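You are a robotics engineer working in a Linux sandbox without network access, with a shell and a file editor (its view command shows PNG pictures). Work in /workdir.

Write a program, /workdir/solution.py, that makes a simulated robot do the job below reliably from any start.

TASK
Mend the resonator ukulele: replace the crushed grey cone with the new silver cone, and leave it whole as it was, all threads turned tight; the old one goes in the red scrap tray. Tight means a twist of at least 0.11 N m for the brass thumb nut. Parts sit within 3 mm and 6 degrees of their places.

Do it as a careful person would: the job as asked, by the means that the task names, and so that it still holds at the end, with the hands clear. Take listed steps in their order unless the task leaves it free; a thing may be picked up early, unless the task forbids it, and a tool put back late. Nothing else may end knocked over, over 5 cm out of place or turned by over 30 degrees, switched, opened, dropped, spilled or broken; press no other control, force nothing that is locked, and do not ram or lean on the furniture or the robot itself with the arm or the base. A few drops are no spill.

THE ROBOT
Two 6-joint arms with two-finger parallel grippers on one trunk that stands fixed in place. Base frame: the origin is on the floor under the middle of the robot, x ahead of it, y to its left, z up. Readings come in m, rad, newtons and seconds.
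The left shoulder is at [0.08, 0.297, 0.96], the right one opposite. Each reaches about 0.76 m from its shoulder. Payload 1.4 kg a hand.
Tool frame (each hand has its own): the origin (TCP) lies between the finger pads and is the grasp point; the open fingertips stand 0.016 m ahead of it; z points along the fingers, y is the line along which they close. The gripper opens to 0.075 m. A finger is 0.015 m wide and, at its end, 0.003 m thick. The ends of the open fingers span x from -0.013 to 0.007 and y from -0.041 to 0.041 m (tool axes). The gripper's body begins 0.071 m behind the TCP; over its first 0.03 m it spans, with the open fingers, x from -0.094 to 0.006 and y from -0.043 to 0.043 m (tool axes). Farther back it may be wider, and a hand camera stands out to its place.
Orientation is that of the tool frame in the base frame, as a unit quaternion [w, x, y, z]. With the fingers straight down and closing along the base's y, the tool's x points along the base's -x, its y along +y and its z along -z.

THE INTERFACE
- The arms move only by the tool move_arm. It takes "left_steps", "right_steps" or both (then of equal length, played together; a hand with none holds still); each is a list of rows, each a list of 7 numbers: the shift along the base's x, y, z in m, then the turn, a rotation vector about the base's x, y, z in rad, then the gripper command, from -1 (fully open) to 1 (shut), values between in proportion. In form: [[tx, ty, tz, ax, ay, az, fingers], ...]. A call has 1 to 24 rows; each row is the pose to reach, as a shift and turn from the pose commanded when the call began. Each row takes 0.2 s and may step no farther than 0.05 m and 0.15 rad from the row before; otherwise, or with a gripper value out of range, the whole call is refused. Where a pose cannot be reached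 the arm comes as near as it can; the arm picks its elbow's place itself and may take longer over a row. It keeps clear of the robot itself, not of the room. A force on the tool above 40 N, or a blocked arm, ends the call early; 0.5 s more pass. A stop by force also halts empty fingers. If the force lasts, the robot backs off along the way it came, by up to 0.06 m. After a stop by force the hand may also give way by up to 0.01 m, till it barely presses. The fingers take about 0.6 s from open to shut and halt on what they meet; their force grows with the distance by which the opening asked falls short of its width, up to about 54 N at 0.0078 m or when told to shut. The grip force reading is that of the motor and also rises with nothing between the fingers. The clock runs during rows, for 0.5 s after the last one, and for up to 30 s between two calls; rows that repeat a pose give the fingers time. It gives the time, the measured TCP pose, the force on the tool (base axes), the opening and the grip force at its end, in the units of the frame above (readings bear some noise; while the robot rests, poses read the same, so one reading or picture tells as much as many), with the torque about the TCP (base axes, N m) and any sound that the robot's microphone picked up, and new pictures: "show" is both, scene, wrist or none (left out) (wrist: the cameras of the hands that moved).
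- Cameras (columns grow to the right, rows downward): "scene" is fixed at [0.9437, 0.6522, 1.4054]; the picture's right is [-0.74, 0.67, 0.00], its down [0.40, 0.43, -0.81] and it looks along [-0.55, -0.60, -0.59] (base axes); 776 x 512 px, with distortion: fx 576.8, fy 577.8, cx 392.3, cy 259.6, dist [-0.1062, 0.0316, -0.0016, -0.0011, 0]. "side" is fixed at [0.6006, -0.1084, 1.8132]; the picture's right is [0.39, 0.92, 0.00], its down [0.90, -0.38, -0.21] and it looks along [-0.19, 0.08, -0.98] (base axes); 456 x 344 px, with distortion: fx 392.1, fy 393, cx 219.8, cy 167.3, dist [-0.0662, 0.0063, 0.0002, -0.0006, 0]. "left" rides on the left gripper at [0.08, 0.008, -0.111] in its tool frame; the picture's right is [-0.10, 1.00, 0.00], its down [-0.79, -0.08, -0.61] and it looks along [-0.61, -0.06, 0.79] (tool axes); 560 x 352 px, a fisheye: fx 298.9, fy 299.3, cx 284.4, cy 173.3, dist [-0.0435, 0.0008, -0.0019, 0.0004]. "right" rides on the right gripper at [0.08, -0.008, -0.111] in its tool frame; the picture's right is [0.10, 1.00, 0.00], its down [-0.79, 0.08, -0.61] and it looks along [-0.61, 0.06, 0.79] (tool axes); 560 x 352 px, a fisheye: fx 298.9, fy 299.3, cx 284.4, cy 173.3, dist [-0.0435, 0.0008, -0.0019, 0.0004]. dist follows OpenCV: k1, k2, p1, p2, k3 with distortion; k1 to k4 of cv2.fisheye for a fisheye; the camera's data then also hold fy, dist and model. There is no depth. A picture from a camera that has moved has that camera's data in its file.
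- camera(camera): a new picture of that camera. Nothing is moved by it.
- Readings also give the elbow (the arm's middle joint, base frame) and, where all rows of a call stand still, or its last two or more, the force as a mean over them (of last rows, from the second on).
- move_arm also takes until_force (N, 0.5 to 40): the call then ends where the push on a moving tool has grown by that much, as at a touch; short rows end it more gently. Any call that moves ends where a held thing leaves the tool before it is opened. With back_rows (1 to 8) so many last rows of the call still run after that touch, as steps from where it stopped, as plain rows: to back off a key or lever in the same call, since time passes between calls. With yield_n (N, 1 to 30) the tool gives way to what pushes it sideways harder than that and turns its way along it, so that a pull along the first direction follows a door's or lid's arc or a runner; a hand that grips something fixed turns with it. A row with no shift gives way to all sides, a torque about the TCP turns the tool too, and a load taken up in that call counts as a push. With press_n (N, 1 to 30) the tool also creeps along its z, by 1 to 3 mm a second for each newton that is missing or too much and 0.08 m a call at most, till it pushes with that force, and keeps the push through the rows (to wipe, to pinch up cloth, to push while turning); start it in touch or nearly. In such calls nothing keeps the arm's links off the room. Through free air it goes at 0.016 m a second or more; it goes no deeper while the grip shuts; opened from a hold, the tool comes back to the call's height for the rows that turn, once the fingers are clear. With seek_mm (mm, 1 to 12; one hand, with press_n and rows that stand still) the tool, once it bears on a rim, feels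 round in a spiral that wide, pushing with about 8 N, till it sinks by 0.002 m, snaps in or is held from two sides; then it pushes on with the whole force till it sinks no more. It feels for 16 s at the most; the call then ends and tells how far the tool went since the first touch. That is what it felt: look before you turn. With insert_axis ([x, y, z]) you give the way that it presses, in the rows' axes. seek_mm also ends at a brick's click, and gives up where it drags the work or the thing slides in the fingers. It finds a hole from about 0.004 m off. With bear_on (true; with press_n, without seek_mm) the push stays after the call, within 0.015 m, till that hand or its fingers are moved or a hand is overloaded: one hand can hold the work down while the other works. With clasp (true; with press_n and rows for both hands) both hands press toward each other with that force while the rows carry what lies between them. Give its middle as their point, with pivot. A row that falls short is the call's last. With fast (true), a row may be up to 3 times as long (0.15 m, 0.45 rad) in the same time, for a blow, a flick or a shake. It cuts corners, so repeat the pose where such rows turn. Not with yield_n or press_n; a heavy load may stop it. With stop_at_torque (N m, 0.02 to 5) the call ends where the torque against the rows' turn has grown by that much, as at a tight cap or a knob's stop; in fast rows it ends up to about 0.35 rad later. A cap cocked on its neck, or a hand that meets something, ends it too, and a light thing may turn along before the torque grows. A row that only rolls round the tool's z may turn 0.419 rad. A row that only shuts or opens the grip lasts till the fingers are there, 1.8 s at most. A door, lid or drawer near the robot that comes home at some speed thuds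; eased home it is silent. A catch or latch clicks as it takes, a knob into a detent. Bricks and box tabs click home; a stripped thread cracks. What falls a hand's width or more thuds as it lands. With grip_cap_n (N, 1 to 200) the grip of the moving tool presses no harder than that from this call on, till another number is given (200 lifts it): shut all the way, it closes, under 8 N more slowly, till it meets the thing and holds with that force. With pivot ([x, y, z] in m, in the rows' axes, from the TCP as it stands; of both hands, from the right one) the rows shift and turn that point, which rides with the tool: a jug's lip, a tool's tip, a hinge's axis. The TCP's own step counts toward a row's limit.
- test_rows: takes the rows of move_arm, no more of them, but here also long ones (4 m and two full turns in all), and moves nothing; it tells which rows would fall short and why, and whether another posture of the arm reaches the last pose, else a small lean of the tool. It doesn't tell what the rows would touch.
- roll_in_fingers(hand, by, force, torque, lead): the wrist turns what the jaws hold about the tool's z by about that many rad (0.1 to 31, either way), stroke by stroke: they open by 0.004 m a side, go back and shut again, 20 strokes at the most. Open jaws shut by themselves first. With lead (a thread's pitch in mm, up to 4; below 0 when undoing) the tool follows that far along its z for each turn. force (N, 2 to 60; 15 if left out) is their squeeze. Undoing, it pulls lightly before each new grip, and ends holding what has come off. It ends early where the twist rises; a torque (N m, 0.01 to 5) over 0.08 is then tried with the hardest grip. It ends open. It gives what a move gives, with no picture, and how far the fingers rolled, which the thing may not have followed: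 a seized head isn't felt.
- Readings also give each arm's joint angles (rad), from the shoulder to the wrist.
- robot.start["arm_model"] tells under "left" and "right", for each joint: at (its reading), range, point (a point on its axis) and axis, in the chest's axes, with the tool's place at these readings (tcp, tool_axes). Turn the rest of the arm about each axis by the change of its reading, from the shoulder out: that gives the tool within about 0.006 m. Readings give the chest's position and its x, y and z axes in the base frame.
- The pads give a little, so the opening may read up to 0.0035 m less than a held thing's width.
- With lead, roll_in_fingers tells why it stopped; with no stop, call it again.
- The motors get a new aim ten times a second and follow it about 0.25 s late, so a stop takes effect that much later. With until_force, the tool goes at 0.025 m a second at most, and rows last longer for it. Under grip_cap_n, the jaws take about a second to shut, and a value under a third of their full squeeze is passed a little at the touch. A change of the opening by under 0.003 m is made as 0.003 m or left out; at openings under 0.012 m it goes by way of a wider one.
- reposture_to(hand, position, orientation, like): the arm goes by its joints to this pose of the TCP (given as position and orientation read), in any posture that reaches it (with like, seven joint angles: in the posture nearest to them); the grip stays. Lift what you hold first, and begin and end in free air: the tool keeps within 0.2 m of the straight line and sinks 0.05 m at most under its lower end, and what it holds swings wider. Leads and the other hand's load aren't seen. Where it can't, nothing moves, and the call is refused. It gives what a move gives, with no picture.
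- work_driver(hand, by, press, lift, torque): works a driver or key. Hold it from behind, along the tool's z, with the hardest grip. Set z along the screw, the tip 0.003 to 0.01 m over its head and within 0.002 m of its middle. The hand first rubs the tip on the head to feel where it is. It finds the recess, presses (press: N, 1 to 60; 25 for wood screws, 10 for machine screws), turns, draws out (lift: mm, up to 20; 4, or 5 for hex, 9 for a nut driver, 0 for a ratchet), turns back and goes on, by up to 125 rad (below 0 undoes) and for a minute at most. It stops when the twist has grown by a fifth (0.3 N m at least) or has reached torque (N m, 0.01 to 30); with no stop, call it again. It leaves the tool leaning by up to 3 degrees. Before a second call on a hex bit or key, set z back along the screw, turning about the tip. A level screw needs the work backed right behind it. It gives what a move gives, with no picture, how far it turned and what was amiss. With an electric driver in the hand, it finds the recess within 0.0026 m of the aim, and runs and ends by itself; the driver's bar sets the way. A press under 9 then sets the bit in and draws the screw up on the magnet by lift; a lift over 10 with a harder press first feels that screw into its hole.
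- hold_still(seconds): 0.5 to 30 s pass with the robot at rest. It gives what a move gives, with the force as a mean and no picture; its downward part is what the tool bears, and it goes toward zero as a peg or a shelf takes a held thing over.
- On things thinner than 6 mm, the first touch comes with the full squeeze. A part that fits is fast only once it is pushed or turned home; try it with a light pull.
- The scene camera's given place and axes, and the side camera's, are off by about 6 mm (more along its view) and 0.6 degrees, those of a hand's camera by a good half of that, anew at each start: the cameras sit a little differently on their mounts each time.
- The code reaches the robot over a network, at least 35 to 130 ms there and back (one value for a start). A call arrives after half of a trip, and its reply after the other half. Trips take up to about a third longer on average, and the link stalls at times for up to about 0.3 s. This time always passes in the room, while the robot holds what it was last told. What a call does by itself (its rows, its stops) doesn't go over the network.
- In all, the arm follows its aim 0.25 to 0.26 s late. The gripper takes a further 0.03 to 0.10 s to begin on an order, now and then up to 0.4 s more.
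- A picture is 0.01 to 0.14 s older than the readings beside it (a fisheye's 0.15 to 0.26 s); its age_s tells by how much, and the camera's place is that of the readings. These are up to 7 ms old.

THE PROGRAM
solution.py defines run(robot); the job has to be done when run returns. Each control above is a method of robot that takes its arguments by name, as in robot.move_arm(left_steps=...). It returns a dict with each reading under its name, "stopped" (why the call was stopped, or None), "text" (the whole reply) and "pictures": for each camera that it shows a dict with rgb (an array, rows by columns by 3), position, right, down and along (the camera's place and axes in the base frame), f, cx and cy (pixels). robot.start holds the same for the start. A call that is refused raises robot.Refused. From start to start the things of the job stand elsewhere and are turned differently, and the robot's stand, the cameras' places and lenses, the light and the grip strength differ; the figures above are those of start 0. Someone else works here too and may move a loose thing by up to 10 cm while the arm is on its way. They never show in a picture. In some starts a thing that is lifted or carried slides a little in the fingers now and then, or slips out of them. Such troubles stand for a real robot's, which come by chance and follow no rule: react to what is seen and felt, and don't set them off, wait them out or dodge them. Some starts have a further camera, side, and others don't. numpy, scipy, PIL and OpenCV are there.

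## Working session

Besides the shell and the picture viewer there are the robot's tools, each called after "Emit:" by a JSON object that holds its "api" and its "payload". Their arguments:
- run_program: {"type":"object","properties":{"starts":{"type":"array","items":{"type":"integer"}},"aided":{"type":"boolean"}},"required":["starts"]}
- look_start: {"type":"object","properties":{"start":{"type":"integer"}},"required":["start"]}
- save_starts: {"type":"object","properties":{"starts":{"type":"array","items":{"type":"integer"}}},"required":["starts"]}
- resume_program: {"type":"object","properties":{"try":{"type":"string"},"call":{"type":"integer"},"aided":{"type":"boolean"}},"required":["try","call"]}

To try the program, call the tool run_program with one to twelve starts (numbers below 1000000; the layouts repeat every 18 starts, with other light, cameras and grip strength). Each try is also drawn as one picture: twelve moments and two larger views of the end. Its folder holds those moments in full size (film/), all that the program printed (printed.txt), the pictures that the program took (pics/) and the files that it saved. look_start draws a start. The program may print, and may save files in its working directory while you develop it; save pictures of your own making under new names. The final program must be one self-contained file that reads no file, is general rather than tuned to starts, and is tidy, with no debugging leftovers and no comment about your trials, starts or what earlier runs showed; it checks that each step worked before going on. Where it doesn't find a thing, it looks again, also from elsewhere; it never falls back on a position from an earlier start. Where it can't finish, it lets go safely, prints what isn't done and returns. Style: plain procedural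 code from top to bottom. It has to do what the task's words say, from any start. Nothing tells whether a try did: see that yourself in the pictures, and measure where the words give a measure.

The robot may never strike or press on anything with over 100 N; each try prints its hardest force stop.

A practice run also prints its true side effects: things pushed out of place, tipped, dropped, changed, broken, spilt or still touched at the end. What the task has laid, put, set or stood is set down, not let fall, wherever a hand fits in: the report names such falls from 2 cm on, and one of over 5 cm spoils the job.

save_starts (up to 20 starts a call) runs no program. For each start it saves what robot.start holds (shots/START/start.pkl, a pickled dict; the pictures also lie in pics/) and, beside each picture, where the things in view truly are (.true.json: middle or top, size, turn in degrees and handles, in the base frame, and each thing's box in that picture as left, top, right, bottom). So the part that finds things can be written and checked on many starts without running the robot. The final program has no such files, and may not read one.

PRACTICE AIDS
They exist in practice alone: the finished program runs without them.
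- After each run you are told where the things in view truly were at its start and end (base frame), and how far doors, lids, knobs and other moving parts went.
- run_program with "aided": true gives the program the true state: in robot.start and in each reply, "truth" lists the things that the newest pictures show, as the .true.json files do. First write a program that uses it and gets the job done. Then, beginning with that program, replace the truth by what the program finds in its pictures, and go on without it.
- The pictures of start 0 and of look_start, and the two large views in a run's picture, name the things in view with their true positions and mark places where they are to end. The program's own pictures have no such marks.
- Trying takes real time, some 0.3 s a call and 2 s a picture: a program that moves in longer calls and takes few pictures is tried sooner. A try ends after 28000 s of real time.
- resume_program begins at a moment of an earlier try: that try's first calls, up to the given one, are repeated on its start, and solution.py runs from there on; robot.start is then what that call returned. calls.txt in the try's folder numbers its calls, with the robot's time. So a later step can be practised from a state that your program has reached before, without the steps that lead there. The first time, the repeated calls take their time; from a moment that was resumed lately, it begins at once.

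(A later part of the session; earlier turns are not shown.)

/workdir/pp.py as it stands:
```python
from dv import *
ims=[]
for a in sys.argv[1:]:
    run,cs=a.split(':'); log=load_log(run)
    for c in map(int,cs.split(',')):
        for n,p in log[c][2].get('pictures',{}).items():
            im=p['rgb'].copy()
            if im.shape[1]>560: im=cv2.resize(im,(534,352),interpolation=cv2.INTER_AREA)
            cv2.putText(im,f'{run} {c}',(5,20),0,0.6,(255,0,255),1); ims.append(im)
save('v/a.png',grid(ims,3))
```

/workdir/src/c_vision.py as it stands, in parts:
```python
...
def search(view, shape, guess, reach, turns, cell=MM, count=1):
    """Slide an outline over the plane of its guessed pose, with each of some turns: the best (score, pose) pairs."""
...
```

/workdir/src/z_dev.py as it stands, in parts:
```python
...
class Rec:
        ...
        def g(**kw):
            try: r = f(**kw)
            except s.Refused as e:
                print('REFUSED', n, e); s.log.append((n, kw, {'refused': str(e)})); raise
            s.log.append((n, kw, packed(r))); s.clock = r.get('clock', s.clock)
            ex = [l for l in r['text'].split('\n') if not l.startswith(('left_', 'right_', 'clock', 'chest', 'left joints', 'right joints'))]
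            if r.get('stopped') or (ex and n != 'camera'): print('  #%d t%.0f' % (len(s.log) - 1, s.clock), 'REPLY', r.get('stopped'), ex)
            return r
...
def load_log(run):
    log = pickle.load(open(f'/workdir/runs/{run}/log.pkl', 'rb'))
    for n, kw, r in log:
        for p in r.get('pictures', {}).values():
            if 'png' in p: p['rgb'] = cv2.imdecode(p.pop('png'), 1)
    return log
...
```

```bash
cd /workdir; cat > t56.py <<'E'
from dv import *
import re
run,a,b=sys.argv[1],int(sys.argv[2]),int(sys.argv[3]); log=load_log(run); notes=open(f'runs/{run}/notes.txt').read()
for c in range(a,b+1):
    n,kw,r=log[c]; p=np.array(r['left_position'])
    t=min([x for x in r.get('truth',[]) if 'thumb' in x['name']],key=lambda x:norm(np.array(x['centre'])-p),default=None)
    h=re.findall(r'#%d t\d+ held thumb nut (\S+) \d+ \[(.*?)\]'%c,notes); o=re.findall(r'#%d t\d+ OFF \[.*?\] \[(.*?)\]'%c,notes)
    print(c,np.round(p*1e3,1),'gap %.1f'%(r['left_finger_gap']*1e3),r['left_finger_force'],r['left_ft_force'][2],t and (t['centre'],t['tilt'],np.round((np.array(t['centre'])-p)*1e3)),[(s,' '.join(v.split()[:3])) for s,v in h],o and o[-1].split()[:3])
E
python3 t56.py 043_start61 348 389 | cut -c1-210
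```

```text
348 [420.5 145.3 759. ] gap 14.1 30.6 -0.5 ([0.422, 0.145, 0.745], 0, array([  2.,  -0., -14.])) [] []
349 [420.5 145.1 771.4] gap 14.1 31.2 -1.9 ([0.422, 0.145, 0.757], 0, array([  2.,  -0., -14.])) [('0.8', '0. 1.4 2.6')] []
350 [622.3  97.9 885.9] gap 14.1 30.2 -0.7 ([0.621, 0.093, 0.871], 1, array([ -1.,  -5., -15.])) [('0.7', '0.1 -0.5 -0.')] []
351 [623.4  98.7 886.7] gap 14.1 30.8 0.3 ([0.622, 0.094, 0.871], 1, array([ -1.,  -5., -16.])) [] []
352 [622.5 100.2 841.9] gap 14.1 30.8 0.3 ([0.621, 0.096, 0.826], 1, array([ -2.,  -4., -16.])) [('0.82', '-0. -0.8 -0.5'), ('0.8', '0.1 0.2 -0.')] ['-1.5', '-1.4', '15.3']
353 [623.1 106.1 837. ] gap 14.1 29.8 -0.1 ([0.622, 0.101, 0.822], 1, array([ -1.,  -5., -15.])) [('0.84', '-0.1 -0. -0.')] ['4.2', '-0.1', '10.5']
354 [621.8 105.8 833.3] gap 14.1 30.3 0.7 ([0.621, 0.102, 0.818], 1, array([ -1.,  -4., -15.])) [('0.89', '-0.1 -0.2 -0.')] ['4.1', '0.7', '6.9']
355 [622.  104.8 831.8] gap 14.1 30.2 -0.5 ([0.621, 0.102, 0.816], 1, array([ -1.,  -3., -16.])) [('0.93', '-0. -0.1 0.')] ['4.1', '0.4', '5.1']
356 [623.7 103.1 828.2] gap 14.1 30.5 1.4 ([0.624, 0.101, 0.813], 1, array([  0.,  -2., -15.])) [] []
357 [624.3 102.6 827.6] gap 14.1 30.0 2.9 ([0.625, 0.1, 0.813], 1, array([  1.,  -3., -15.])) [('0.91', '-0. 0.1 -0.'), ('0.86', '0.3 0.5 -0.')] ['4.4', '1.1', '3.']
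358 [627.5  99.4 828.1] gap 14.1 30.5 3.9 ([0.628, 0.097, 0.813], 0, array([  1.,  -2., -15.])) [('0.7', '-0.5 -9. -3.'), ('0.73', '-0.1 -0.1 0.')] ['1.5', '-12.3', '0.']
359 [628.1 100.  841.9] gap 14.1 30.0 -1.0 ([0.628, 0.096, 0.825], 1, array([ -0.,  -4., -17.])) [('0.8', '0. 0. 0.'), ('0.8', '-0. 0. 0.')] ['1.', '-12.3', '12.5']
360 [615.9 105.2 839.4] gap 14.1 30.0 0.0 ([0.615, 0.101, 0.823], 1, array([ -1.,  -4., -16.])) [('0.82', '0. 0. 0.')] ['0.9', '1.1', '9.7']
361 [618.5 106.7 839.4] gap 14.1 29.8 0.6 ([0.618, 0.102, 0.824], 1, array([ -1.,  -5., -15.])) [('0.8', '-0.1 -0. 0.')] ['3.2', '-0.9', '11.2']
362 [617.9 107.2 833.8] gap 14.1 30.5 0.1 ([0.617, 0.102, 0.818], 1, array([ -1.,  -5., -16.])) [('0.82', '-0. 0. 0.')] ['3.2', '-0.4', '5.5']
363 [618.4 107.1 827.8] gap 14.1 29.9 0.5 ([0.618, 0.102, 0.813], 1, array([ -0.,  -5., -15.])) [] []
364 [619.5 106.8 828.2] gap 14.1 30.5 2.3 ([0.619, 0.102, 0.813], 1, array([ -1.,  -5., -15.])) [('0.8', '-0.1 -0. 0.'), ('0.77', '-0.3 -8.3 -3.1'), ('0.8', '-0. -0.2 0.')] ['3.3', '-1.9', '0.1']
365 [620.9 106.9 840.5] gap 14.1 30.1 -1.3 ([0.62, 0.102, 0.824], 1, array([ -1.,  -5., -17.])) [('0.8', '0.1 0.1 0.'), ('0.8', '0. 0. 0.')] ['4.1', '-2.8', '11.4']
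366 [616.1 107.3 839. ] gap 14.1 30.2 -0.8 ([0.615, 0.104, 0.823], 1, array([ -1.,  -3., -16.])) [('0.84', '0. 0. 0.')] ['4.', '2.1', '9.9']
367 [619.2 105.1 839.8] gap 14.1 30.0 0.0 ([0.619, 0.102, 0.825], 1, array([ -0.,  -3., -15.])) [('0.8', '-0. 0.1 0.')] ['3.9', '-1.7', '11.9']
368 [617.1 104.6 833.6] gap 14.1 30.6 1.3 ([0.617, 0.103, 0.818], 1, array([ -0.,  -2., -16.])) [('0.84', '0. -0.1 0.')] ['3.6', '-0.2', '5.5']
369 [616.8 103.6 828.8] gap 14.1 29.9 1.2 ([0.617, 0.102, 0.814], 1, array([  0.,  -2., -15.])) [] []
370 [617.9 103.2 827.9] gap 14.1 30.2 1.8 ([0.618, 0.101, 0.813], 1, array([  0.,  -2., -15.])) [] []
371 [618.3 103.  827.6] gap 14.1 30.6 2.8 ([0.619, 0.101, 0.813], 1, array([  1.,  -2., -15.])) [('0.77', '-0. -0. 0.'), ('0.8', '-0.3 -8.3 -3.1'), ('0.77', '-0. -0.2 0.')] ['2.4', '-2.4', '0.2']
372 [619.5 103.4 840.8] gap 14.1 30.2 0.1 ([0.619, 0.101, 0.824], 1, array([ -1.,  -2., -17.])) [('0.75', '0. 0.2 0.'), ('0.75', '0. 0. 0.')] ['2.4', '-2.6', '11.6']
373 [615.6 104.7 837.9] gap 14.1 30.8 -1.5 ([0.615, 0.102, 0.822], 1, array([ -1.,  -3., -16.])) [('0.8', '0. 0. 0.')] ['2.4', '1.6', '8.8']
374 [617.3 105.  839. ] gap 14.1 29.9 0.0 ([0.617, 0.101, 0.823], 1, array([ -0.,  -4., -16.])) [('0.77', '-0. -0. 0.')] ['2.4', '-0.', '10.5']
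375 [618.8 105.5 835.8] gap 14.1 30.0 1.7 ([0.618, 0.101, 0.821], 1, array([ -1.,  -4., -15.])) [('0.8', '-0. 0.1 0.')] ['2.4', '-1.6', '8.']
376 [617.8 106.2 827.7] gap 14.1 30.3 1.6 ([0.617, 0.101, 0.813], 1, array([ -1.,  -5., -15.])) [] []
377 [618.5 105.7 827.6] gap 14.1 30.2 2.1 ([0.618, 0.101, 0.813], 2, array([ -1.,  -5., -15.])) [] []
378 [619.2 105.4 827.1] gap 14.1 30.7 4.0 ([0.619, 0.101, 0.813], 2, array([ -0.,  -4., -14.])) [('0.82', '-0.1 0. 0.'), ('0.82', '-0.3 -8.3 -3.1'), ('0.82', '-0. -0.1 0.')] ['2.6', '-2.2', '0.3']
379 [619.7 104.9 840. ] gap 14.1 30.7 -1.8 ([0.619, 0.101, 0.823], 2, array([ -1.,  -4., -17.])) [('0.75', '0. 0. 0.'), ('0.75', '0. 0. 0.')] ['3.', '-2.', '10.9']
380 [618.7 106.  840.1] gap 14.1 30.4 -0.5 ([0.618, 0.102, 0.824], 2, array([ -1.,  -4., -16.])) [('0.75', '0. -0. 0.')] ['3.1', '-0.9', '11.2']
381 [615.7 107.6 835.1] gap 14.1 30.1 -1.1 ([0.615, 0.103, 0.819], 1, array([ -1.,  -5., -16.])) [('0.77', '-0. 0.1 0.')] ['3.2', '2.8', '6.']
382 [620.6 105.6 838.5] gap 14.1 30.0 -1.0 ([0.62, 0.101, 0.823], 2, array([ -1.,  -5., -16.])) [('0.8', '-0. -0.1 0.')] ['3.2', '-2.9', '10.8']
383 [615.3 106.8 826.7] gap 14.1 30.5 0.0 ([0.615, 0.103, 0.811], 2, array([ -0.,  -4., -16.])) [] []
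384 [615.6 106.6 824.6] gap 14.1 30.0 0.5 ([0.615, 0.103, 0.809], 2, array([ -1.,  -4., -16.])) [] []
385 [615.8 107.  823.1] gap 14.1 29.6 -1.0 ([0.615, 0.103, 0.808], 2, array([ -1.,  -4., -15.])) [] []
386 [615.8 106.5 821.7] gap 14.1 30.0 -0.3 ([0.616, 0.103, 0.807], 2, array([  0.,  -4., -15.])) [] []
387 [616.  106.4 821.3] gap 14.1 30.6 1.1 ([0.616, 0.103, 0.806], 2, array([  0.,  -3., -15.])) [] []
388 [616.6 107.1 821. ] gap 14.1 29.9 6.2 ([0.616, 0.103, 0.806], 2, array([ -1.,  -4., -15.])) [('0.82', '-0.2 -0.4 0.'), ('0.82', '-0. -0. 0.')] ['3.2', '0.8', '-6.2']
389 [616.7 107.2 838.5] gap 14.1 30.3 -1.1 ([0.616, 0.103, 0.822], 2, array([ -1.,  -4., -17.])) [('0.8', '0.2 0.4 0.')] []
```

```bash
cd /workdir; python3 - <<'E'
from dv import *
log=load_log('043_start70')
for c in range(405,457):
    n,kw,r=log[c]
    t=[(x['centre'],x['yaw']) for x in r.get('truth',[]) if 'thumb' in x['name'] and x['centre'][0]>0.58]
    print(c,len(kw.get('left_steps',[])),{k:v for k,v in kw.items() if k not in('left_steps','show')},np.round(np.array(r['left_position'])*1e3),'gap %.1f'%(r['left_finger_gap']*1e3),r['left_finger_force'],r['left_ft_force'],t, np.round(np.array(r['left_joint angles'])[[0,1,3,4,5,6]],2) if c>443 else '')
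print(log[447][2]['text'][:600]); print(log[0][2]['arm_model']['left']['range'])
E
```

```text
405 12 {'fast': True} [597.  65. 816.] gap 14.1 18.8 [4.3, -0.2, 2.1] [([0.594, 0.059, 0.806], -2.0)] 
406 12 {'fast': True} [591.  67. 809.] gap 14.1 18.9 [-0.9, -1.4, -6.3] [([0.594, 0.058, 0.806], -92.0)] 
407 6 {'fast': True, 'grip_cap_n': 200} [588.  59. 814.] gap 23.1 0.1 [0.9, -0.3, 0.9] [([0.594, 0.058, 0.806], -92.0)] 
408 4 {'grip_cap_n': 35} [590.  58. 814.] gap 13.9 30.2 [-0.8, 0.5, -0.2] [([0.594, 0.058, 0.806], -91.0)] 
409 13 {'stop_at_torque': 0.18} [594.  68. 810.] gap 13.9 29.2 [0.3, 0.4, -0.9] [([0.594, 0.058, 0.805], 176.0)] 
410 6 {'fast': True, 'grip_cap_n': 200} [588.  60. 812.] gap 22.9 0.1 [-0.5, 0.9, 0.2] [([0.594, 0.058, 0.805], 177.0)] 
411 4 {'grip_cap_n': 35} [592.  59. 815.] gap 14.3 29.1 [-0.9, 0.8, -1.2] [([0.594, 0.058, 0.805], 178.0)] 
412 13 {'stop_at_torque': 0.18} [597.  66. 813.] gap 13.9 27.6 [3.0, 0.8, 2.5] [([0.594, 0.058, 0.805], 86.0)] 
413 6 {'fast': True, 'grip_cap_n': 200} [588.  60. 814.] gap 22.9 0.0 [0.3, 0.1, 0.8] [([0.594, 0.058, 0.805], 86.0)] 
414 4 {'grip_cap_n': 35} [591.  59. 816.] gap 14.1 28.7 [-2.4, 1.8, -0.9] [([0.594, 0.058, 0.805], 87.0)] 
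415 13 {'stop_at_torque': 0.18} [596.  67. 814.] gap 13.9 27.9 [-0.1, 1.6, 0.8] [([0.594, 0.058, 0.805], -3.0)] 
416 6 {'fast': True, 'grip_cap_n': 200} [592.  58. 818.] gap 22.9 0.0 [1.7, -1.9, 4.8] [([0.594, 0.058, 0.805], 13.0)] 
417 4 {'grip_cap_n': 35} [595.  60. 821.] gap 0.0 19.0 [-2.0, 1.3, 3.5] [([0.594, 0.058, 0.805], 13.0)] 
418 3 {'grip_cap_n': 200} [597.  56. 821.] gap 22.9 0.0 [1.7, -1.9, 4.3] [([0.594, 0.058, 0.805], 13.0)] 
419 3 {} [598.  55. 821.] gap 25.8 0.0 [1.6, -2.6, 4.5] [([0.594, 0.058, 0.805], 13.0)] 
420 1 {} [591.  59. 833.] gap 26.0 0.1 [2.5, -2.1, 0.0] [([0.594, 0.058, 0.805], 13.0)] 
421 9 {} [591.  64. 841.] gap 29.0 0.0 [2.5, -1.2, -0.6] [([0.594, 0.058, 0.805], 13.0)] 
422 2 {} [594.  66. 816.] gap 29.0 0.0 [-2.2, 0.0, 0.8] [([0.594, 0.058, 0.805], 13.0)] 
423 2 {} [595.  65. 812.] gap 29.0 0.1 [-1.2, 1.4, -1.2] [([0.594, 0.058, 0.805], 13.0)] 
424 3 {'fast': True, 'grip_cap_n': 200} [592.  60. 816.] gap 22.9 0.0 [1.5, -1.1, 0.7] [([0.594, 0.058, 0.805], 13.0)] 
425 4 {'grip_cap_n': 35} [593.  60. 814.] gap 14.5 27.1 [0.1, -0.2, -0.6] [([0.594, 0.058, 0.805], 13.0)] 
426 13 {'stop_at_torque': 0.18} [592.  63. 812.] gap 14.5 27.0 [-2.0, 0.6, 0.0] [([0.594, 0.058, 0.805], -18.0)] 
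427 2 {'fast': True, 'grip_cap_n': 200} [592.  62. 813.] gap 22.6 0.0 [-1.4, 1.0, -0.3] [([0.594, 0.058, 0.805], -18.0)] 
428 4 {'grip_cap_n': 35} [597.  62. 821.] gap 0.0 38.2 [0.2, -0.5, 5.2] [([0.594, 0.058, 0.805], -18.0)] 
429 3 {'grip_cap_n': 200} [593.  63. 815.] gap 22.9 0.0 [-0.5, -0.4, -0.6] [([0.594, 0.058, 0.805], -18.0)] 
430 3 {} [594.  62. 816.] gap 26.0 0.1 [-0.6, 1.0, -0.4] [([0.594, 0.058, 0.805], -18.0)] 
431 1 {} [594.  63. 832.] gap 26.0 0.1 [-0.6, 0.7, -0.2] [([0.594, 0.058, 0.805], -18.0)] 
432 9 {} [592.  68. 840.] gap 29.0 0.1 [-1.3, 0.2, -0.8] [([0.594, 0.058, 0.805], -18.0)] 
433 2 {} [594.  66. 816.] gap 29.0 0.0 [0.5, -0.5, 1.2] [([0.594, 0.058, 0.805], -18.0)] 
434 2 {} [596.  64. 812.] gap 29.0 0.0 [1.2, -0.5, -0.6] [([0.594, 0.058, 0.805], -18.0)] 
435 3 {'fast': True, 'grip_cap_n': 200} [591.  63. 812.] gap 22.9 0.0 [1.8, -0.9, -0.5] [([0.594, 0.058, 0.805], -18.0)] 
436 4 {'grip_cap_n': 35} [600.  62. 820.] gap 0.0 25.9 [-0.8, 1.9, 1.4] [([0.594, 0.058, 0.805], -18.0)] 
437 3 {'grip_cap_n': 200} [596.  63. 817.] gap 22.9 0.0 [-0.4, 0.2, -0.1] [([0.594, 0.058, 0.805], -18.0)] 
438 3 {} [595.  63. 817.] gap 26.0 0.0 [0.6, -0.5, 0.4] [([0.594, 0.058, 0.805], -18.0)] 
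439 1 {} [592.  64. 830.] gap 26.0 0.0 [2.3, -1.8, -0.8] [([0.594, 0.058, 0.805], -18.0)] 
440 9 {} [595.  66. 841.] gap 29.0 0.0 [-0.5, -0.4, -1.0] [([0.594, 0.058, 0.805], -18.0)] 
441 2 {} [598.  64. 817.] gap 29.0 0.1 [0.8, -0.6, 1.3] [([0.594, 0.058, 0.805], -18.0)] 
442 2 {} [597.  64. 815.] gap 29.0 0.1 [0.5, 0.2, 0.4] [([0.594, 0.058, 0.805], -18.0)] 
443 3 {'fast': True, 'grip_cap_n': 200} [595.  60. 816.] gap 22.9 0.1 [-1.5, 2.0, -0.2] [([0.594, 0.058, 0.805], -18.0)] 
444 4 {'grip_cap_n': 35} [600.  61. 822.] gap 0.0 26.1 [-0.1, -0.1, 1.5] [([0.594, 0.058, 0.805], -18.0)] [0.52 1.25 0.55 0.92 2.12 0.76]
445 3 {'grip_cap_n': 200} [600.  61. 821.] gap 22.9 0.1 [-1.4, 0.4, 0.6] [([0.594, 0.058, 0.805], -18.0)] [0.52 1.25 0.55 0.92 2.12 0.76]
446 3 {'grip_cap_n': 200} [598.  61. 819.] gap 33.0 0.0 [-0.3, 0.8, 0.7] [([0.594, 0.058, 0.805], -18.0)] [0.52 1.24 0.57 0.92 2.12 0.76]
447 21 {} [595.  62. 845.] gap 74.8 0.0 [0.8, -0.4, -0.1] [([0.594, 0.058, 0.805], -18.0)] [0.52 1.33 0.29 1.13 2.12 0.76]
448 3 {'grip_cap_n': 200} [595.  62. 845.] gap 74.8 0.0 [0.2, -0.2, -0.4] [([0.594, 0.058, 0.805], -18.0)] [0.52 1.33 0.29 1.13 2.12 0.76]
449 20 {} [600.  60. 857.] gap 74.8 0.1 [-0.4, 0.5, 0.5] [([0.594, 0.058, 0.805], -18.0)] [0.52 1.32 0.26 1.13 2.12 0.76]
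450 3 {'grip_cap_n': 200} [597.  61. 852.] gap 74.8 0.2 [0.1, 0.0, 0.1] [([0.594, 0.058, 0.805], -18.0)] [0.52 1.33 0.26 1.14 2.12 0.76]
451 20 {} [595.  62. 861.] gap 74.8 0.0 [-0.3, 1.3, 1.6] [([0.594, 0.058, 0.805], -18.0)] [0.52 1.31 0.26 1.16 2.12 0.76]
452 0 {'right_steps': [[0.0, 0.0, 0.0, 0.0, 0.0, 0.0, -1.0], [0.0, 0.0, 0.0, 0.0, 0.0, 0.0, -1.0], [0.0, 0.0, 0.0, 0.0, 0.0, 0.0, -1.0]], 'grip_cap_n': 200} [596.  62. 862.] gap 74.8 0.1 [0.4, -0.6, 0.1] [([0.594, 0.058, 0.805], -18.0)] [0.52 1.32 0.25 1.16 2.12 0.76]
453 0 {'right_steps': [[-5.551115123125783e-17, 0.0, 2.220446049250313e-16, 0.0, 0.0, 0.0, -1.0]]} [596.  62. 862.] gap 74.8 0.1 [-0.1, -0.6, 0.1] [([0.594, 0.058, 0.805], -18.0)] [0.52 1.32 0.25 1.16 2.12 0.76]
454 0 {'right_steps': [[0.0, 0.0, 0.0, 0.0, 0.0, 0.0, -1.0]]} [596.  62. 862.] gap 74.8 0.0 [-1.4, -0.4, 0.2] [([0.594, 0.058, 0.805], -18.0)] [0.52 1.32 0.25 1.16 2.12 0.76]
455 17 {} [596.  61. 865.] gap 74.8 0.1 [0.3, 0.1, 0.9] [([0.594, 0.058, 0.805], -18.0)] [0.52 1.31 0.25 1.17 2.12 0.76]
456 3 {'grip_cap_n': 200} [596.  61. 865.] gap 74.8 0.1 [-0.6, -0.1, 0.6] [([0.594, 0.058, 0.805], -18.0)] [0.52 1.31 0.25 1.17 2.12 0.76]
clock: 1110.5
left_position: [0.5953, 0.0617, 0.8448]
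left_orientation: [0.308, -0.162, 0.932, 0.101]
left_ft_force: [0.8, -0.4, -0.1]
left_moment: [0.02, 0.02, 0.0]
left_finger_gap: 0.0748
left_finger_force: 0.0
left_joint angles: [0.524, 1.33, 0.0, 0.288, 1.131, 2.119, 0.757]
left_elbow: [0.2988, 0.1619, 1.0233]
left hand out of reach, approached as far as the arm can: row 2 (row 2: the arm can't take that pose from this posture; short by 0.029 m and 0.0 rad)
right_position: [0.2609, -0.451, 0.9522]
right_orientation: [0.084, 0.295, 0.952, -0.026]
right_ft_force: [0.0, -0.3, 1.1]
right_momen
[[-2.58309, 3.01942], [-1.53589, 2.05949], [0.0, 0.0], [0.03491, 3.05433], [-1.53589, 1.53589], [0.03491, 3.10669], [-2.05949, 2.05949]]
```

```bash
cd /workdir; W=150 ./nt 043_start63 11 12 | grep -v 'sight body\|held thumb' | grep -B8 -A8 '#389 ' | cut -c1-160 | head -30; python3 t56.py 043_start63 384 392 | cut -c1-170;  W=170 ./nt 043_start55 8 8 | head -40
```

```text
  #380 t975 grip left thumb nut swing 60 tilt 10 spare 1 [436.   55.6 806.6  -0.2   0.  -53.9]
  #381 t978 sight thumb nut 0.59 26 [-0.1 -0.7  0.   0.   0.  -0. ]
  #381 t978 grip left thumb nut swing 75 tilt 10 spare 1 [436.   55.6 806.6  -0.2   0.  -53.9]
  #382 t981 sight thumb nut 0.84 37 [ 0.6  0.6  0.1 -0.1  0.  -0. ]
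  #385 t984 eased [-2.3, -2.0, 5.6] [ 1.5 -1.2 -3.   0.4  0.4 -0.3]
  #386 t985 eased [-2.9, -1.1, 4.6] [ 1.7 -1.4 -3.4  0.2  0.6 -0.3]
  #387 t986 eased [-2.1, -2.4, 3.4] [ 1.3 -1.3 -3.6  0.2  0.6 -0.4]
  #388 t988 shut thumb nut 0.0137 40.2 [-0.7  0.  -2.3  0.1  0.7 -0.7]
  #389 t989 REPLY stopped in row 3 (left hand): the held thing left the tool; the commanded pose is now the measured one ['stopped in row 3 (left hand
  #389 t989 raised: stopped in row 3 (left hand): the held thing left the tool; the commanded pose is now the measured one
  #389 t989 TROUBLE stopped in row 3 (left hand): the held thing left the tool; the commanded pose is now the measured one
  #396 t1009 back in seat 0.33 [ 0.  0.  0. -0.  0.  0.]
  #396 t1009 askew thumb nut 2.55 [(1.0, 0.39, 0.02, 0.77), (1.0, 0.39, 0.01, 0.76)] [398.8   7.2 739.7   0.    0.   -0.2]
        TRUE nut [0.41, 0.203, 0.805] -15.0  0.8 | nut [0.545, 0.129, 0.805] -21.0  0.8 | nut [0.403, 0.008, 0.744] 60.0  0.74
  #396 t1009 grip left thumb nut swing 90 tilt 10 spare 1 [398.   8. 740.   0.   0.   0.]
  #397 t1015 sight thumb nut 0.86 38 [-0.   2.9  0.4  0.2 -0.3  0. ]
  #400 t1019 eased [-4.1, -4.1, 11.4] [ 3.8 -1.5 -3.9  0.2  1.   0.1]
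  #401 t1020 eased [-1.7, -5.8, 9.2] [ 3.4 -1.6 -4.6  0.2  1.  -0.1]
  #402 t1021 eased [-2.6, -6.6, 7.7] [ 3.3 -1.7 -4.9  0.2  1.  -0.1]
384 [398.5  -2.8 767. ] gap 28.9 0.1 7.2 ([0.403, 0.007, 0.744], 0, array([  5.,  10., -23.])) [] []
385 [398.7  -2.7 767.2] gap 28.9 0.1 5.6 ([0.403, 0.007, 0.744], 0, array([  4.,  10., -23.])) [] []
386 [398.5  -3.  767.5] gap 28.9 0.1 4.6 ([0.403, 0.007, 0.744], 0, array([  5.,  10., -23.])) [] []
387 [398.8  -2.7 767.8] gap 28.9 0.1 3.4 ([0.403, 0.007, 0.744], 0, array([  4.,  10., -24.])) [] []
388 [399.9  -0.4 766.9] gap 13.7 40.2 1.5 ([0.404, 0.007, 0.745], 0, array([  4.,   7., -22.])) [] []
389 [399.4  -0.9 776.5] gap 7.0 0.1 -0.9 ([0.403, 0.008, 0.744], 0, array([  4.,   9., -32.])) [] []
390 [399.   -0.8 775.8] gap 17.0 0.0 0.5 ([0.403, 0.008, 0.744], 0, array([  4.,   9., -32.])) [] []
391 [267.9 452.3 951.8] gap 74.4 0.0 0.5 ([0.41, 0.203, 0.805], 0, array([ 142., -249., -147.])) [] []
392 [267.7 452.6 951.7] gap 74.4 0.0 0.1 ([0.41, 0.203, 0.805], 0, array([ 142., -250., -147.])) [] []
STEP 8 put the bridge back call 233 t 623.3 real 1128
  #233 t623 grip left bridge swing 0 tilt 10 spare 1 [477.1 236.6 805.1  -0.   -0.2 -64.1]
  #234 t626 sight bridge 0.98 88 [-0.5 -0.8  0.6  0.1  0.2  0.1]
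  #234 t626 grip left bridge swing 0 tilt 10 spare 1 [477.1 236.6 805.1  -0.   -0.2 -64.1]
  #235 t628 sight bridge 0.01 1 [-0.   1.4  0.5  0.  -0.   0. ]
  #235 t628 raised: the bridge is no longer where it was
  #235 t628 TROUBLE the bridge is no longer where it was
  #250 t655 sight body 0.98 145 [-1.5  0.8 -0.1  0.1 -0.2  0.2]
        TRUE cone [0.469, 0.236, 0.792] 19.0  0.774 | plate [0.302, 0.093, 0.755] -130.0  0.74 | cone [0.6, -0.116, 0.762] -93.0  0.744 | baseplate [0.709, -0.002, 0.747]
  #250 t655 grip left bridge swing 0 tilt 10 spare 1 [477.2 238.3 805.   -0.1  -0.2 -63.9]
  #251 t657 sight bridge 0.99 89 [-4.3 63.3 -0.3  0.   0.1  2.5]
  #251 t657 raised: the bridge cannot be taken where it is to go
  #251 t657 TROUBLE the bridge cannot be taken where it is to go
  #266 t684 sight body 0.97 139 [ 0.2  0.2 -0.3  0.2 -0.1 -0.1]
        TRUE cone [0.469, 0.236, 0.792] 19.0  0.774 | plate [0.302, 0.093, 0.755] -130.0  0.74 | cone [0.6, -0.116, 0.762] -93.0  0.744 | baseplate [0.709, -0.002, 0.747]
  #266 t684 grip left bridge swing 2 tilt 15 spare 1 [477.5 238.2 804.7   0.1  -0.2 -64. ]
  #267 t686 sight bridge 1.0 90 [-0.2  0.1  0.1  0.   0.1 -0.3]
  #267 t686 grip left bridge swing 2 tilt 15 spare 1 [477.5 238.2 804.7   0.1  -0.2 -64. ]
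  #268 t688 sight bridge 0.97 84 [ 0.   0.4 -0.2  0.2  0.1 -0.2]
  #271 t692 shut bridge 0.0027 53.6 [ 0.1  0.2 -0.6  0.   0.2  0.1]
        TRUE bridge [0.529, 0.463, 0.758] -69.0  0.75
  #272 t693 held bridge 0.91 42 [-0.1  0.1 -0.4  1.6 -0.1  0. ]
  #273 t696 held bridge 0.94 44 [ 0.1  0.3 -0.4  0.  -0.  -0.1]
  #273 t696 sight body 0.99 140 [-0.3 -0.1  0.3 -0.1  0.   0.1]
  #275 t699 held bridge 0.83 39 [-0.   0.1 -0.   0.3  0.  -0.1]
  #275 t699 sight body 0.99 151 [ 0.3 -0.5 -0.9 -0.   0.  -0. ]
  #275 t699 held bridge 0.83 39 [-0.  0. -0.  0.  0. -0.]
  #275 t699 sight body 0.99 151 [ 0. -0. -0.  0.  0.  0.]
  #275 t699 OFF [-0.6, -0.4, 0.5] [-1.   0.2 19.9  0.2  0.  -0.4]
  #276 t700 held bridge 0.89 41 [-0.  -0.1  0.2 -0.2 -0.  -0. ]
  #276 t700 sight body 1.0 153 [ 0.5 -0.3  0.2  0.  -0.2 -0.2]
  #276 t700 OFF [-1.3, -0.1, -1.1] [-0.8  0.1 12.7 -0.3  0.1 -0. ]
  #277 t702 held bridge 0.89 41 [-0.  -0.2  0.3  0.1 -0.1 -0. ]
  #277 t702 sight body 0.99 152 [ 0.4 -0.3 -0.2  0.1  0.  -0. ]
  #277 t702 OFF [0.3, -0.8, 0.3] [-0.3  0.6 11.4 -0.2 -0.1 -0. ]
  #278 t703 held bridge 0.83 38 [ 0.  -0.1  0.3  0.4 -0.   0.1]
  #278 t703 sight body 0.99 152 [-0.2 -0.5 -0.1  0.1 -0.   0.2]
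  #278 t703 OFF [1.4, 0.9, -0.1] [-0.  -0.1  6.9  0.2 -0.1  0.2]
  #279 t704 held bridge 0.96 44 [-0.1 -0.  -0.1 -0.2  0.1  0. ]
  #279 t704 sight body 0.98 148 [ 0.2  0.3  0.2  0.1 -0.  -0.3]
```

```bash
cd /workdir; W=170 ./nt 043_start63 3 3 | tail -12;  W=170 ./nt 043_start63 12 12 | sed -n '22,40p' | grep -v 'sight body'; python3 pp.py 043_start63:381,382,397; grep -c eased runs/043_start*/notes.txt | tr '\n' ' '; grep -h ' eased \[' runs/043_start*/notes.txt | wc -l
```

```text
  #151 t455 nut height 0.7 31 6.5
        TRUE body [0.482, 0.104, 0.774] -54.0  0.74 | nut [0.373, 0.245, 0.744] 26.0  0.74 | nut [0.505, 0.266, 0.744] -34.0  0.74 | nut [0.439, 0.052, 0.81] -33.0  0.805
  #152 t456 sight body 0.92 394 [-0.4  0.3 -0.3 -0.4 -0.1  0.1]
  #155 t460 shut thumb nut 0.0148 32.2 [ 2.3 -0.3  2.8 -0.1  0.3  0.2]
        TRUE nut [0.373, 0.245, 0.744] 26.0  0.74 | nut [0.505, 0.266, 0.744] -34.0  0.74 | nut [0.441, 0.05, 0.821] -33.0  0.816
  #156 t461 sight body 0.93 406 [ 0.5  0.   1.1 -0.4 -0.2  0. ]
  #156 t461 lifted [  2.2  -0.1  10.5   0.1   0.2 110.7]
  #156 t461 held thumb nut 0.84 37 [-0.1 -0.3  0.  -0.1  0.   0. ]
  #157 t466 held thumb nut 0.86 38 [-0.  -0.   0.  -0.2  0.   0. ]
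  #157 t466 spot thumb nut 57 of 57 green 57
        TRUE nut [0.373, 0.245, 0.744] 26.0  0.74 | nut [0.505, 0.266, 0.744] -34.0  0.74 | nut [0.403, 0.007, 0.744] 52.0  0.74
  #160 t471 sight thumb nut 1.0 44 [-0.5  1.  -0.1 -0.1  0.  -0. ]
  #403 t1022 shut thumb nut 0.0144 35.0 [ 3.3  3.5 -4.4 -0.5  1.  -0.1]
        TRUE nut [0.41, 0.203, 0.805] -15.0  0.8 | nut [0.545, 0.129, 0.805] -21.0  0.8 | nut [0.406, 0.012, 0.754] 64.0 1 0.749
  #404 t1024 held thumb nut 0.95 42 [-0.4 -2.6  0.  -0.   0.   0. ]
  #407 t1031 held thumb nut 0.68 30 [ 0.  -0.   0.  -0.   0.1  0. ]
  #407 t1031 spot thumb nut 57 of 57 green 57
        TRUE nut [0.41, 0.203, 0.805] -15.0  0.8 | nut [0.545, 0.129, 0.805] -21.0  0.8 | nut [0.408, 0.008, 0.744] 14.0  0.74
  #410 t1036 sight thumb nut 0.68 30 [ 0.1 -1.5  0.3 -0.   0.   0. ]
  #421 t1060 grip left cover plate swing 58 tilt 10 spare 1 [358. 336. 740.   0.   0.   0.]
        TRUE cone [0.459, 0.135, 0.792] -118.0  0.774 | plate [0.46, 0.135, 0.813] -54.0  0.798 | cone [0.42, -0.216, 0.762] -89.0  0.744 | tray [0.423, -0.211, 0.754] -9
  #421 t1060 swing 10 -112 112
  #421 t1060 grip left thumb nut swing 75 tilt 15 spare 1 [434.   55.9 805.6  -0.    0.2 -53.9]
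  #422 t1064 sight thumb nut 0.64 28 [ 1.6  0.6 -0.  -0.  -0.  -0. ]
  #422 t1064 grip left thumb nut swing 90 tilt 15 spare 1 [434.   55.9 805.6  -0.    0.2 -53.9]
  #423 t1066 sight thumb nut 0.84 37 [ 0.5  0.8  0.3 -0.  -0.   0. ]
  #426 t1070 eased [-1.9, -4.0, 7.0] [ 1.7 -0.9 -2.5  0.3  0.5 -0.1]
  #427 t1071 eased [-0.6, -4.8, 5.1] [ 1.7 -1.  -3.   0.4  0.5  0. ]
  #428 t1072 eased [-1.2, -4.3, 3.2] [ 1.9 -0.9 -3.1  0.4  0.5  0. ]
  #429 t1074 shut thumb nut 0.0148 32.0 [ 1.2  0.3 -2.4  0.4  0.4 -0.3]
runs/043_start54/notes.txt:22 runs/043_start55/notes.txt:21 runs/043_start57/notes.txt:22 runs/043_start58/notes.txt:21 runs/043_start61/notes.txt:38 runs/043_start63/notes.txt:33 runs/043_start64/notes.txt:15 runs/043_start66/notes.txt:18 runs/043_start67/notes.txt:30 runs/043_start69/notes.txt:27 runs/043_start70/notes.txt:37 runs/043_start71/notes.txt:13 51
```

View /workdir/v/a.png

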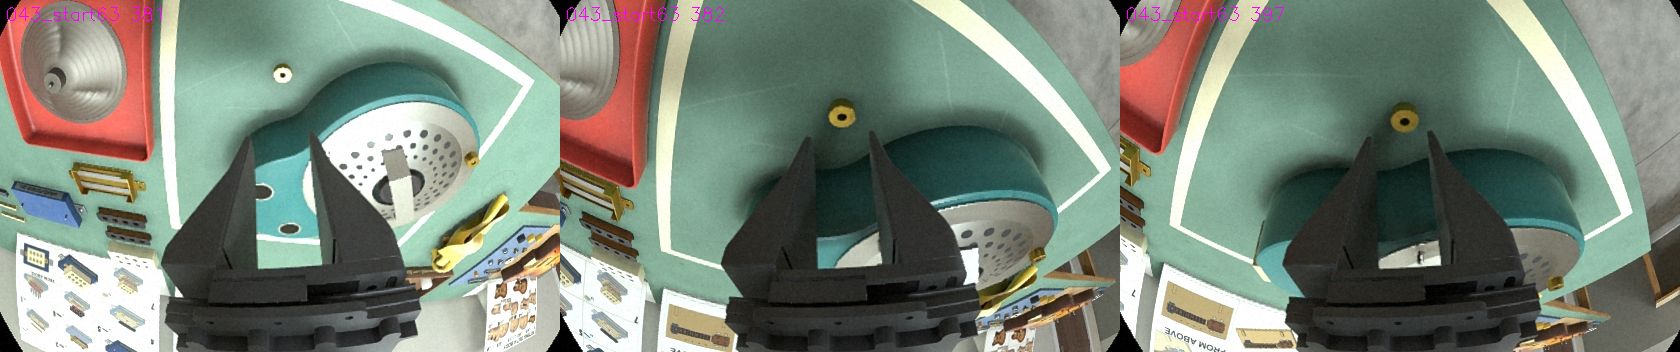

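```bash
cd /workdir; python3 - <<'E'
import re,glob
for d in sorted(glob.glob('runs/043_start*')):
    t=open(d+'/notes.txt').read()
    for blk in t.split('STEP ')[1:]:
        k=int(blk.split()[0]); ev=[];g=''
        for l in blk.split('\n'):
            m=re.search(r'grip \w+ (\D+) swing (\S+) tilt (\d+)',l)
            if m: g=m.groups()
            m=re.search(r' eased (\[.*?\]) \[(.*?)\]',l)
            if m: ev.append((eval(m[1]),m[2].split()[:3]))
            m=re.search(r'#(\d+).* shut (\D+) (\S+) (\S+) \[(.*?)\]',l)
            if m:
                if ev: print(d[-2:],k,m[1],m[2],g[1:] if g else '',len(ev),ev[0][0],ev[-1][0][2],'pos',ev[0][1],'shut',m[5].split()[:3])
                ev=[]
E
```

```text
55 10 307 thumb nut ('-20', '10') 1 [-3.2, 2.0, 2.7] 2.7 pos ['0.7', '3.4', '0.7'] shut ['0.1', '2.6', '0.4']
57 12 369 thumb nut ('20', '10') 3 [-2.9, -2.9, 9.0] 3.5 pos ['0.2', '-2.1', '-1.'] shut ['-0.9', '-0.3', '-1.3']
58 5 181 bridge ('14', '10') 1 [1.3, 0.1, 2.7] 2.7 pos ['0.4', '-0.3', '-0.8'] shut ['0.6', '-1.', '-0.9']
58 8 245 bridge ('-21', '10') 1 [-1.0, -0.5, 1.6] 1.6 pos ['0.1', '0.5', '-1.'] shut ['-0.1', '0.2', '-0.9']
58 10 281 thumb nut ('0', '10') 2 [0.0, 0.4, 3.1] -1.3 pos ['-0.3', '-0.', '-0.8'] shut ['-0.4', '-0.3', '-1.3']
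61 5 199 bridge ('18', '20') 2 [1.4, 0.3, 3.5] 1.1 pos ['-0.7', '0.4', '-0.6'] shut ['-1.', '0.3', '-1.']
61 8 255 bridge ('0', '20') 2 [0.2, 1.3, 5.6] 0.2 pos ['-0.3', '0.3', '-0.8'] shut ['-0.5', '0.2', '-1.6']
61 10 290 thumb nut ('0', '15') 2 [-2.8, 0.7, 3.8] 0.4 pos ['2.', '0.2', '-1.4'] shut ['-1.5', '0.4', '-2.']
61 11 348 thumb nut ('0', '40') 2 [-7.6, 2.8, 10.7] 2.4 pos ['-0.5', '-0.5', '-1.'] shut ['-1.9', '0.2', '-1.']
61 11 416 thumb nut ('0', '40') 3 [-7.7, 2.9, 12.9] 3.6 pos ['-0.4', '-0.5', '-1.5'] shut ['-1.6', '0.6', '-1.7']
63 5 178 bridge ('59', '10') 2 [1.0, 0.2, 3.1] 2.5 pos ['-0.1', '-0.3', '-0.5'] shut ['-0.3', '0.1', '-0.6']
63 10 276 thumb nut ('0', '10') 3 [-2.7, 2.9, 12.4] 2.6 pos ['3.3', '0.9', '-1.7'] shut ['0.4', '0.6', '-1.9']
63 12 388 thumb nut ('75', '10') 3 [-2.3, -2.0, 5.6] 3.4 pos ['1.5', '-1.2', '-3.'] shut ['-0.7', '0.', '-2.3']
63 12 403 thumb nut ('90', '10') 3 [-4.1, -4.1, 11.4] 7.7 pos ['3.8', '-1.5', '-3.9'] shut ['3.3', '3.5', '-4.4']
63 12 429 thumb nut ('90', '15') 3 [-1.9, -4.0, 7.0] 3.2 pos ['1.7', '-0.9', '-2.5'] shut ['1.2', '0.3', '-2.4']
66 8 243 bridge ('0', '10') 2 [-0.3, -0.4, 5.8] 2.5 pos ['-0.', '-0.3', '-0.2'] shut ['-0.6', '0.3', '-0.9']
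66 10 278 thumb nut ('-20', '10') 3 [-0.1, 7.5, 14.2] 4.9 pos ['0.2', '3.3', '-2.4'] shut ['-0.4', '1.8', '-2.7']
67 10 329 thumb nut ('0', '10') 2 [-0.8, 3.6, 4.6] 1.8 pos ['-1.', '1.3', '-0.5'] shut ['-0.5', '0.3', '-0.7']
69 5 200 bridge ('51', '10') 1 [0.3, -0.1, 2.4] 2.4 pos ['-1.3', '-0.8', '-0.4'] shut ['-0.7', '-0.5', '-0.8']
69 10 296 thumb nut ('0', '10') 1 [-0.3, -0.1, -1.1] -1.1 pos ['1.3', '0.8', '0.2'] shut ['1.8', '0.1', '-0.7']
69 12 409 thumb nut ('60', '10') 2 [-2.5, -1.7, 5.8] 1.2 pos ['1.3', '-1.4', '-1.1'] shut ['-0.2', '-0.7', '-0.3']
70 5 217 bridge ('12', '20') 1 [2.3, -0.2, 2.8] 2.8 pos ['-1.3', '0.1', '-0.1'] shut ['-1.2', '0.', '-0.3']
70 8 262 bridge ('0', '20') 1 [-0.2, -0.7, 2.4] 2.4 pos ['-0.2', '-1.3', '-0.5'] shut ['-1.3', '-1.2', '-0.6']
70 11 356 thumb nut ('0', '40') 2 [-3.3, 1.5, 5.1] -0.7 pos ['0.2', '-0.1', '-0.6'] shut ['-2.2', '0.3', '-0.8']
70 12 491 thumb nut ('0', '10') 2 [-4.4, 0.7, 7.1] 1.6 pos ['1.7', '0.', '-1.6'] shut ['1.', '0.4', '-1.5']
71 8 235 bridge ('-1', '10') 1 [-0.5, 0.3, 2.3] 2.3 pos ['0.1', '-0.', '0.2'] shut ['-0.1', '-0.1', '-0.1']
```

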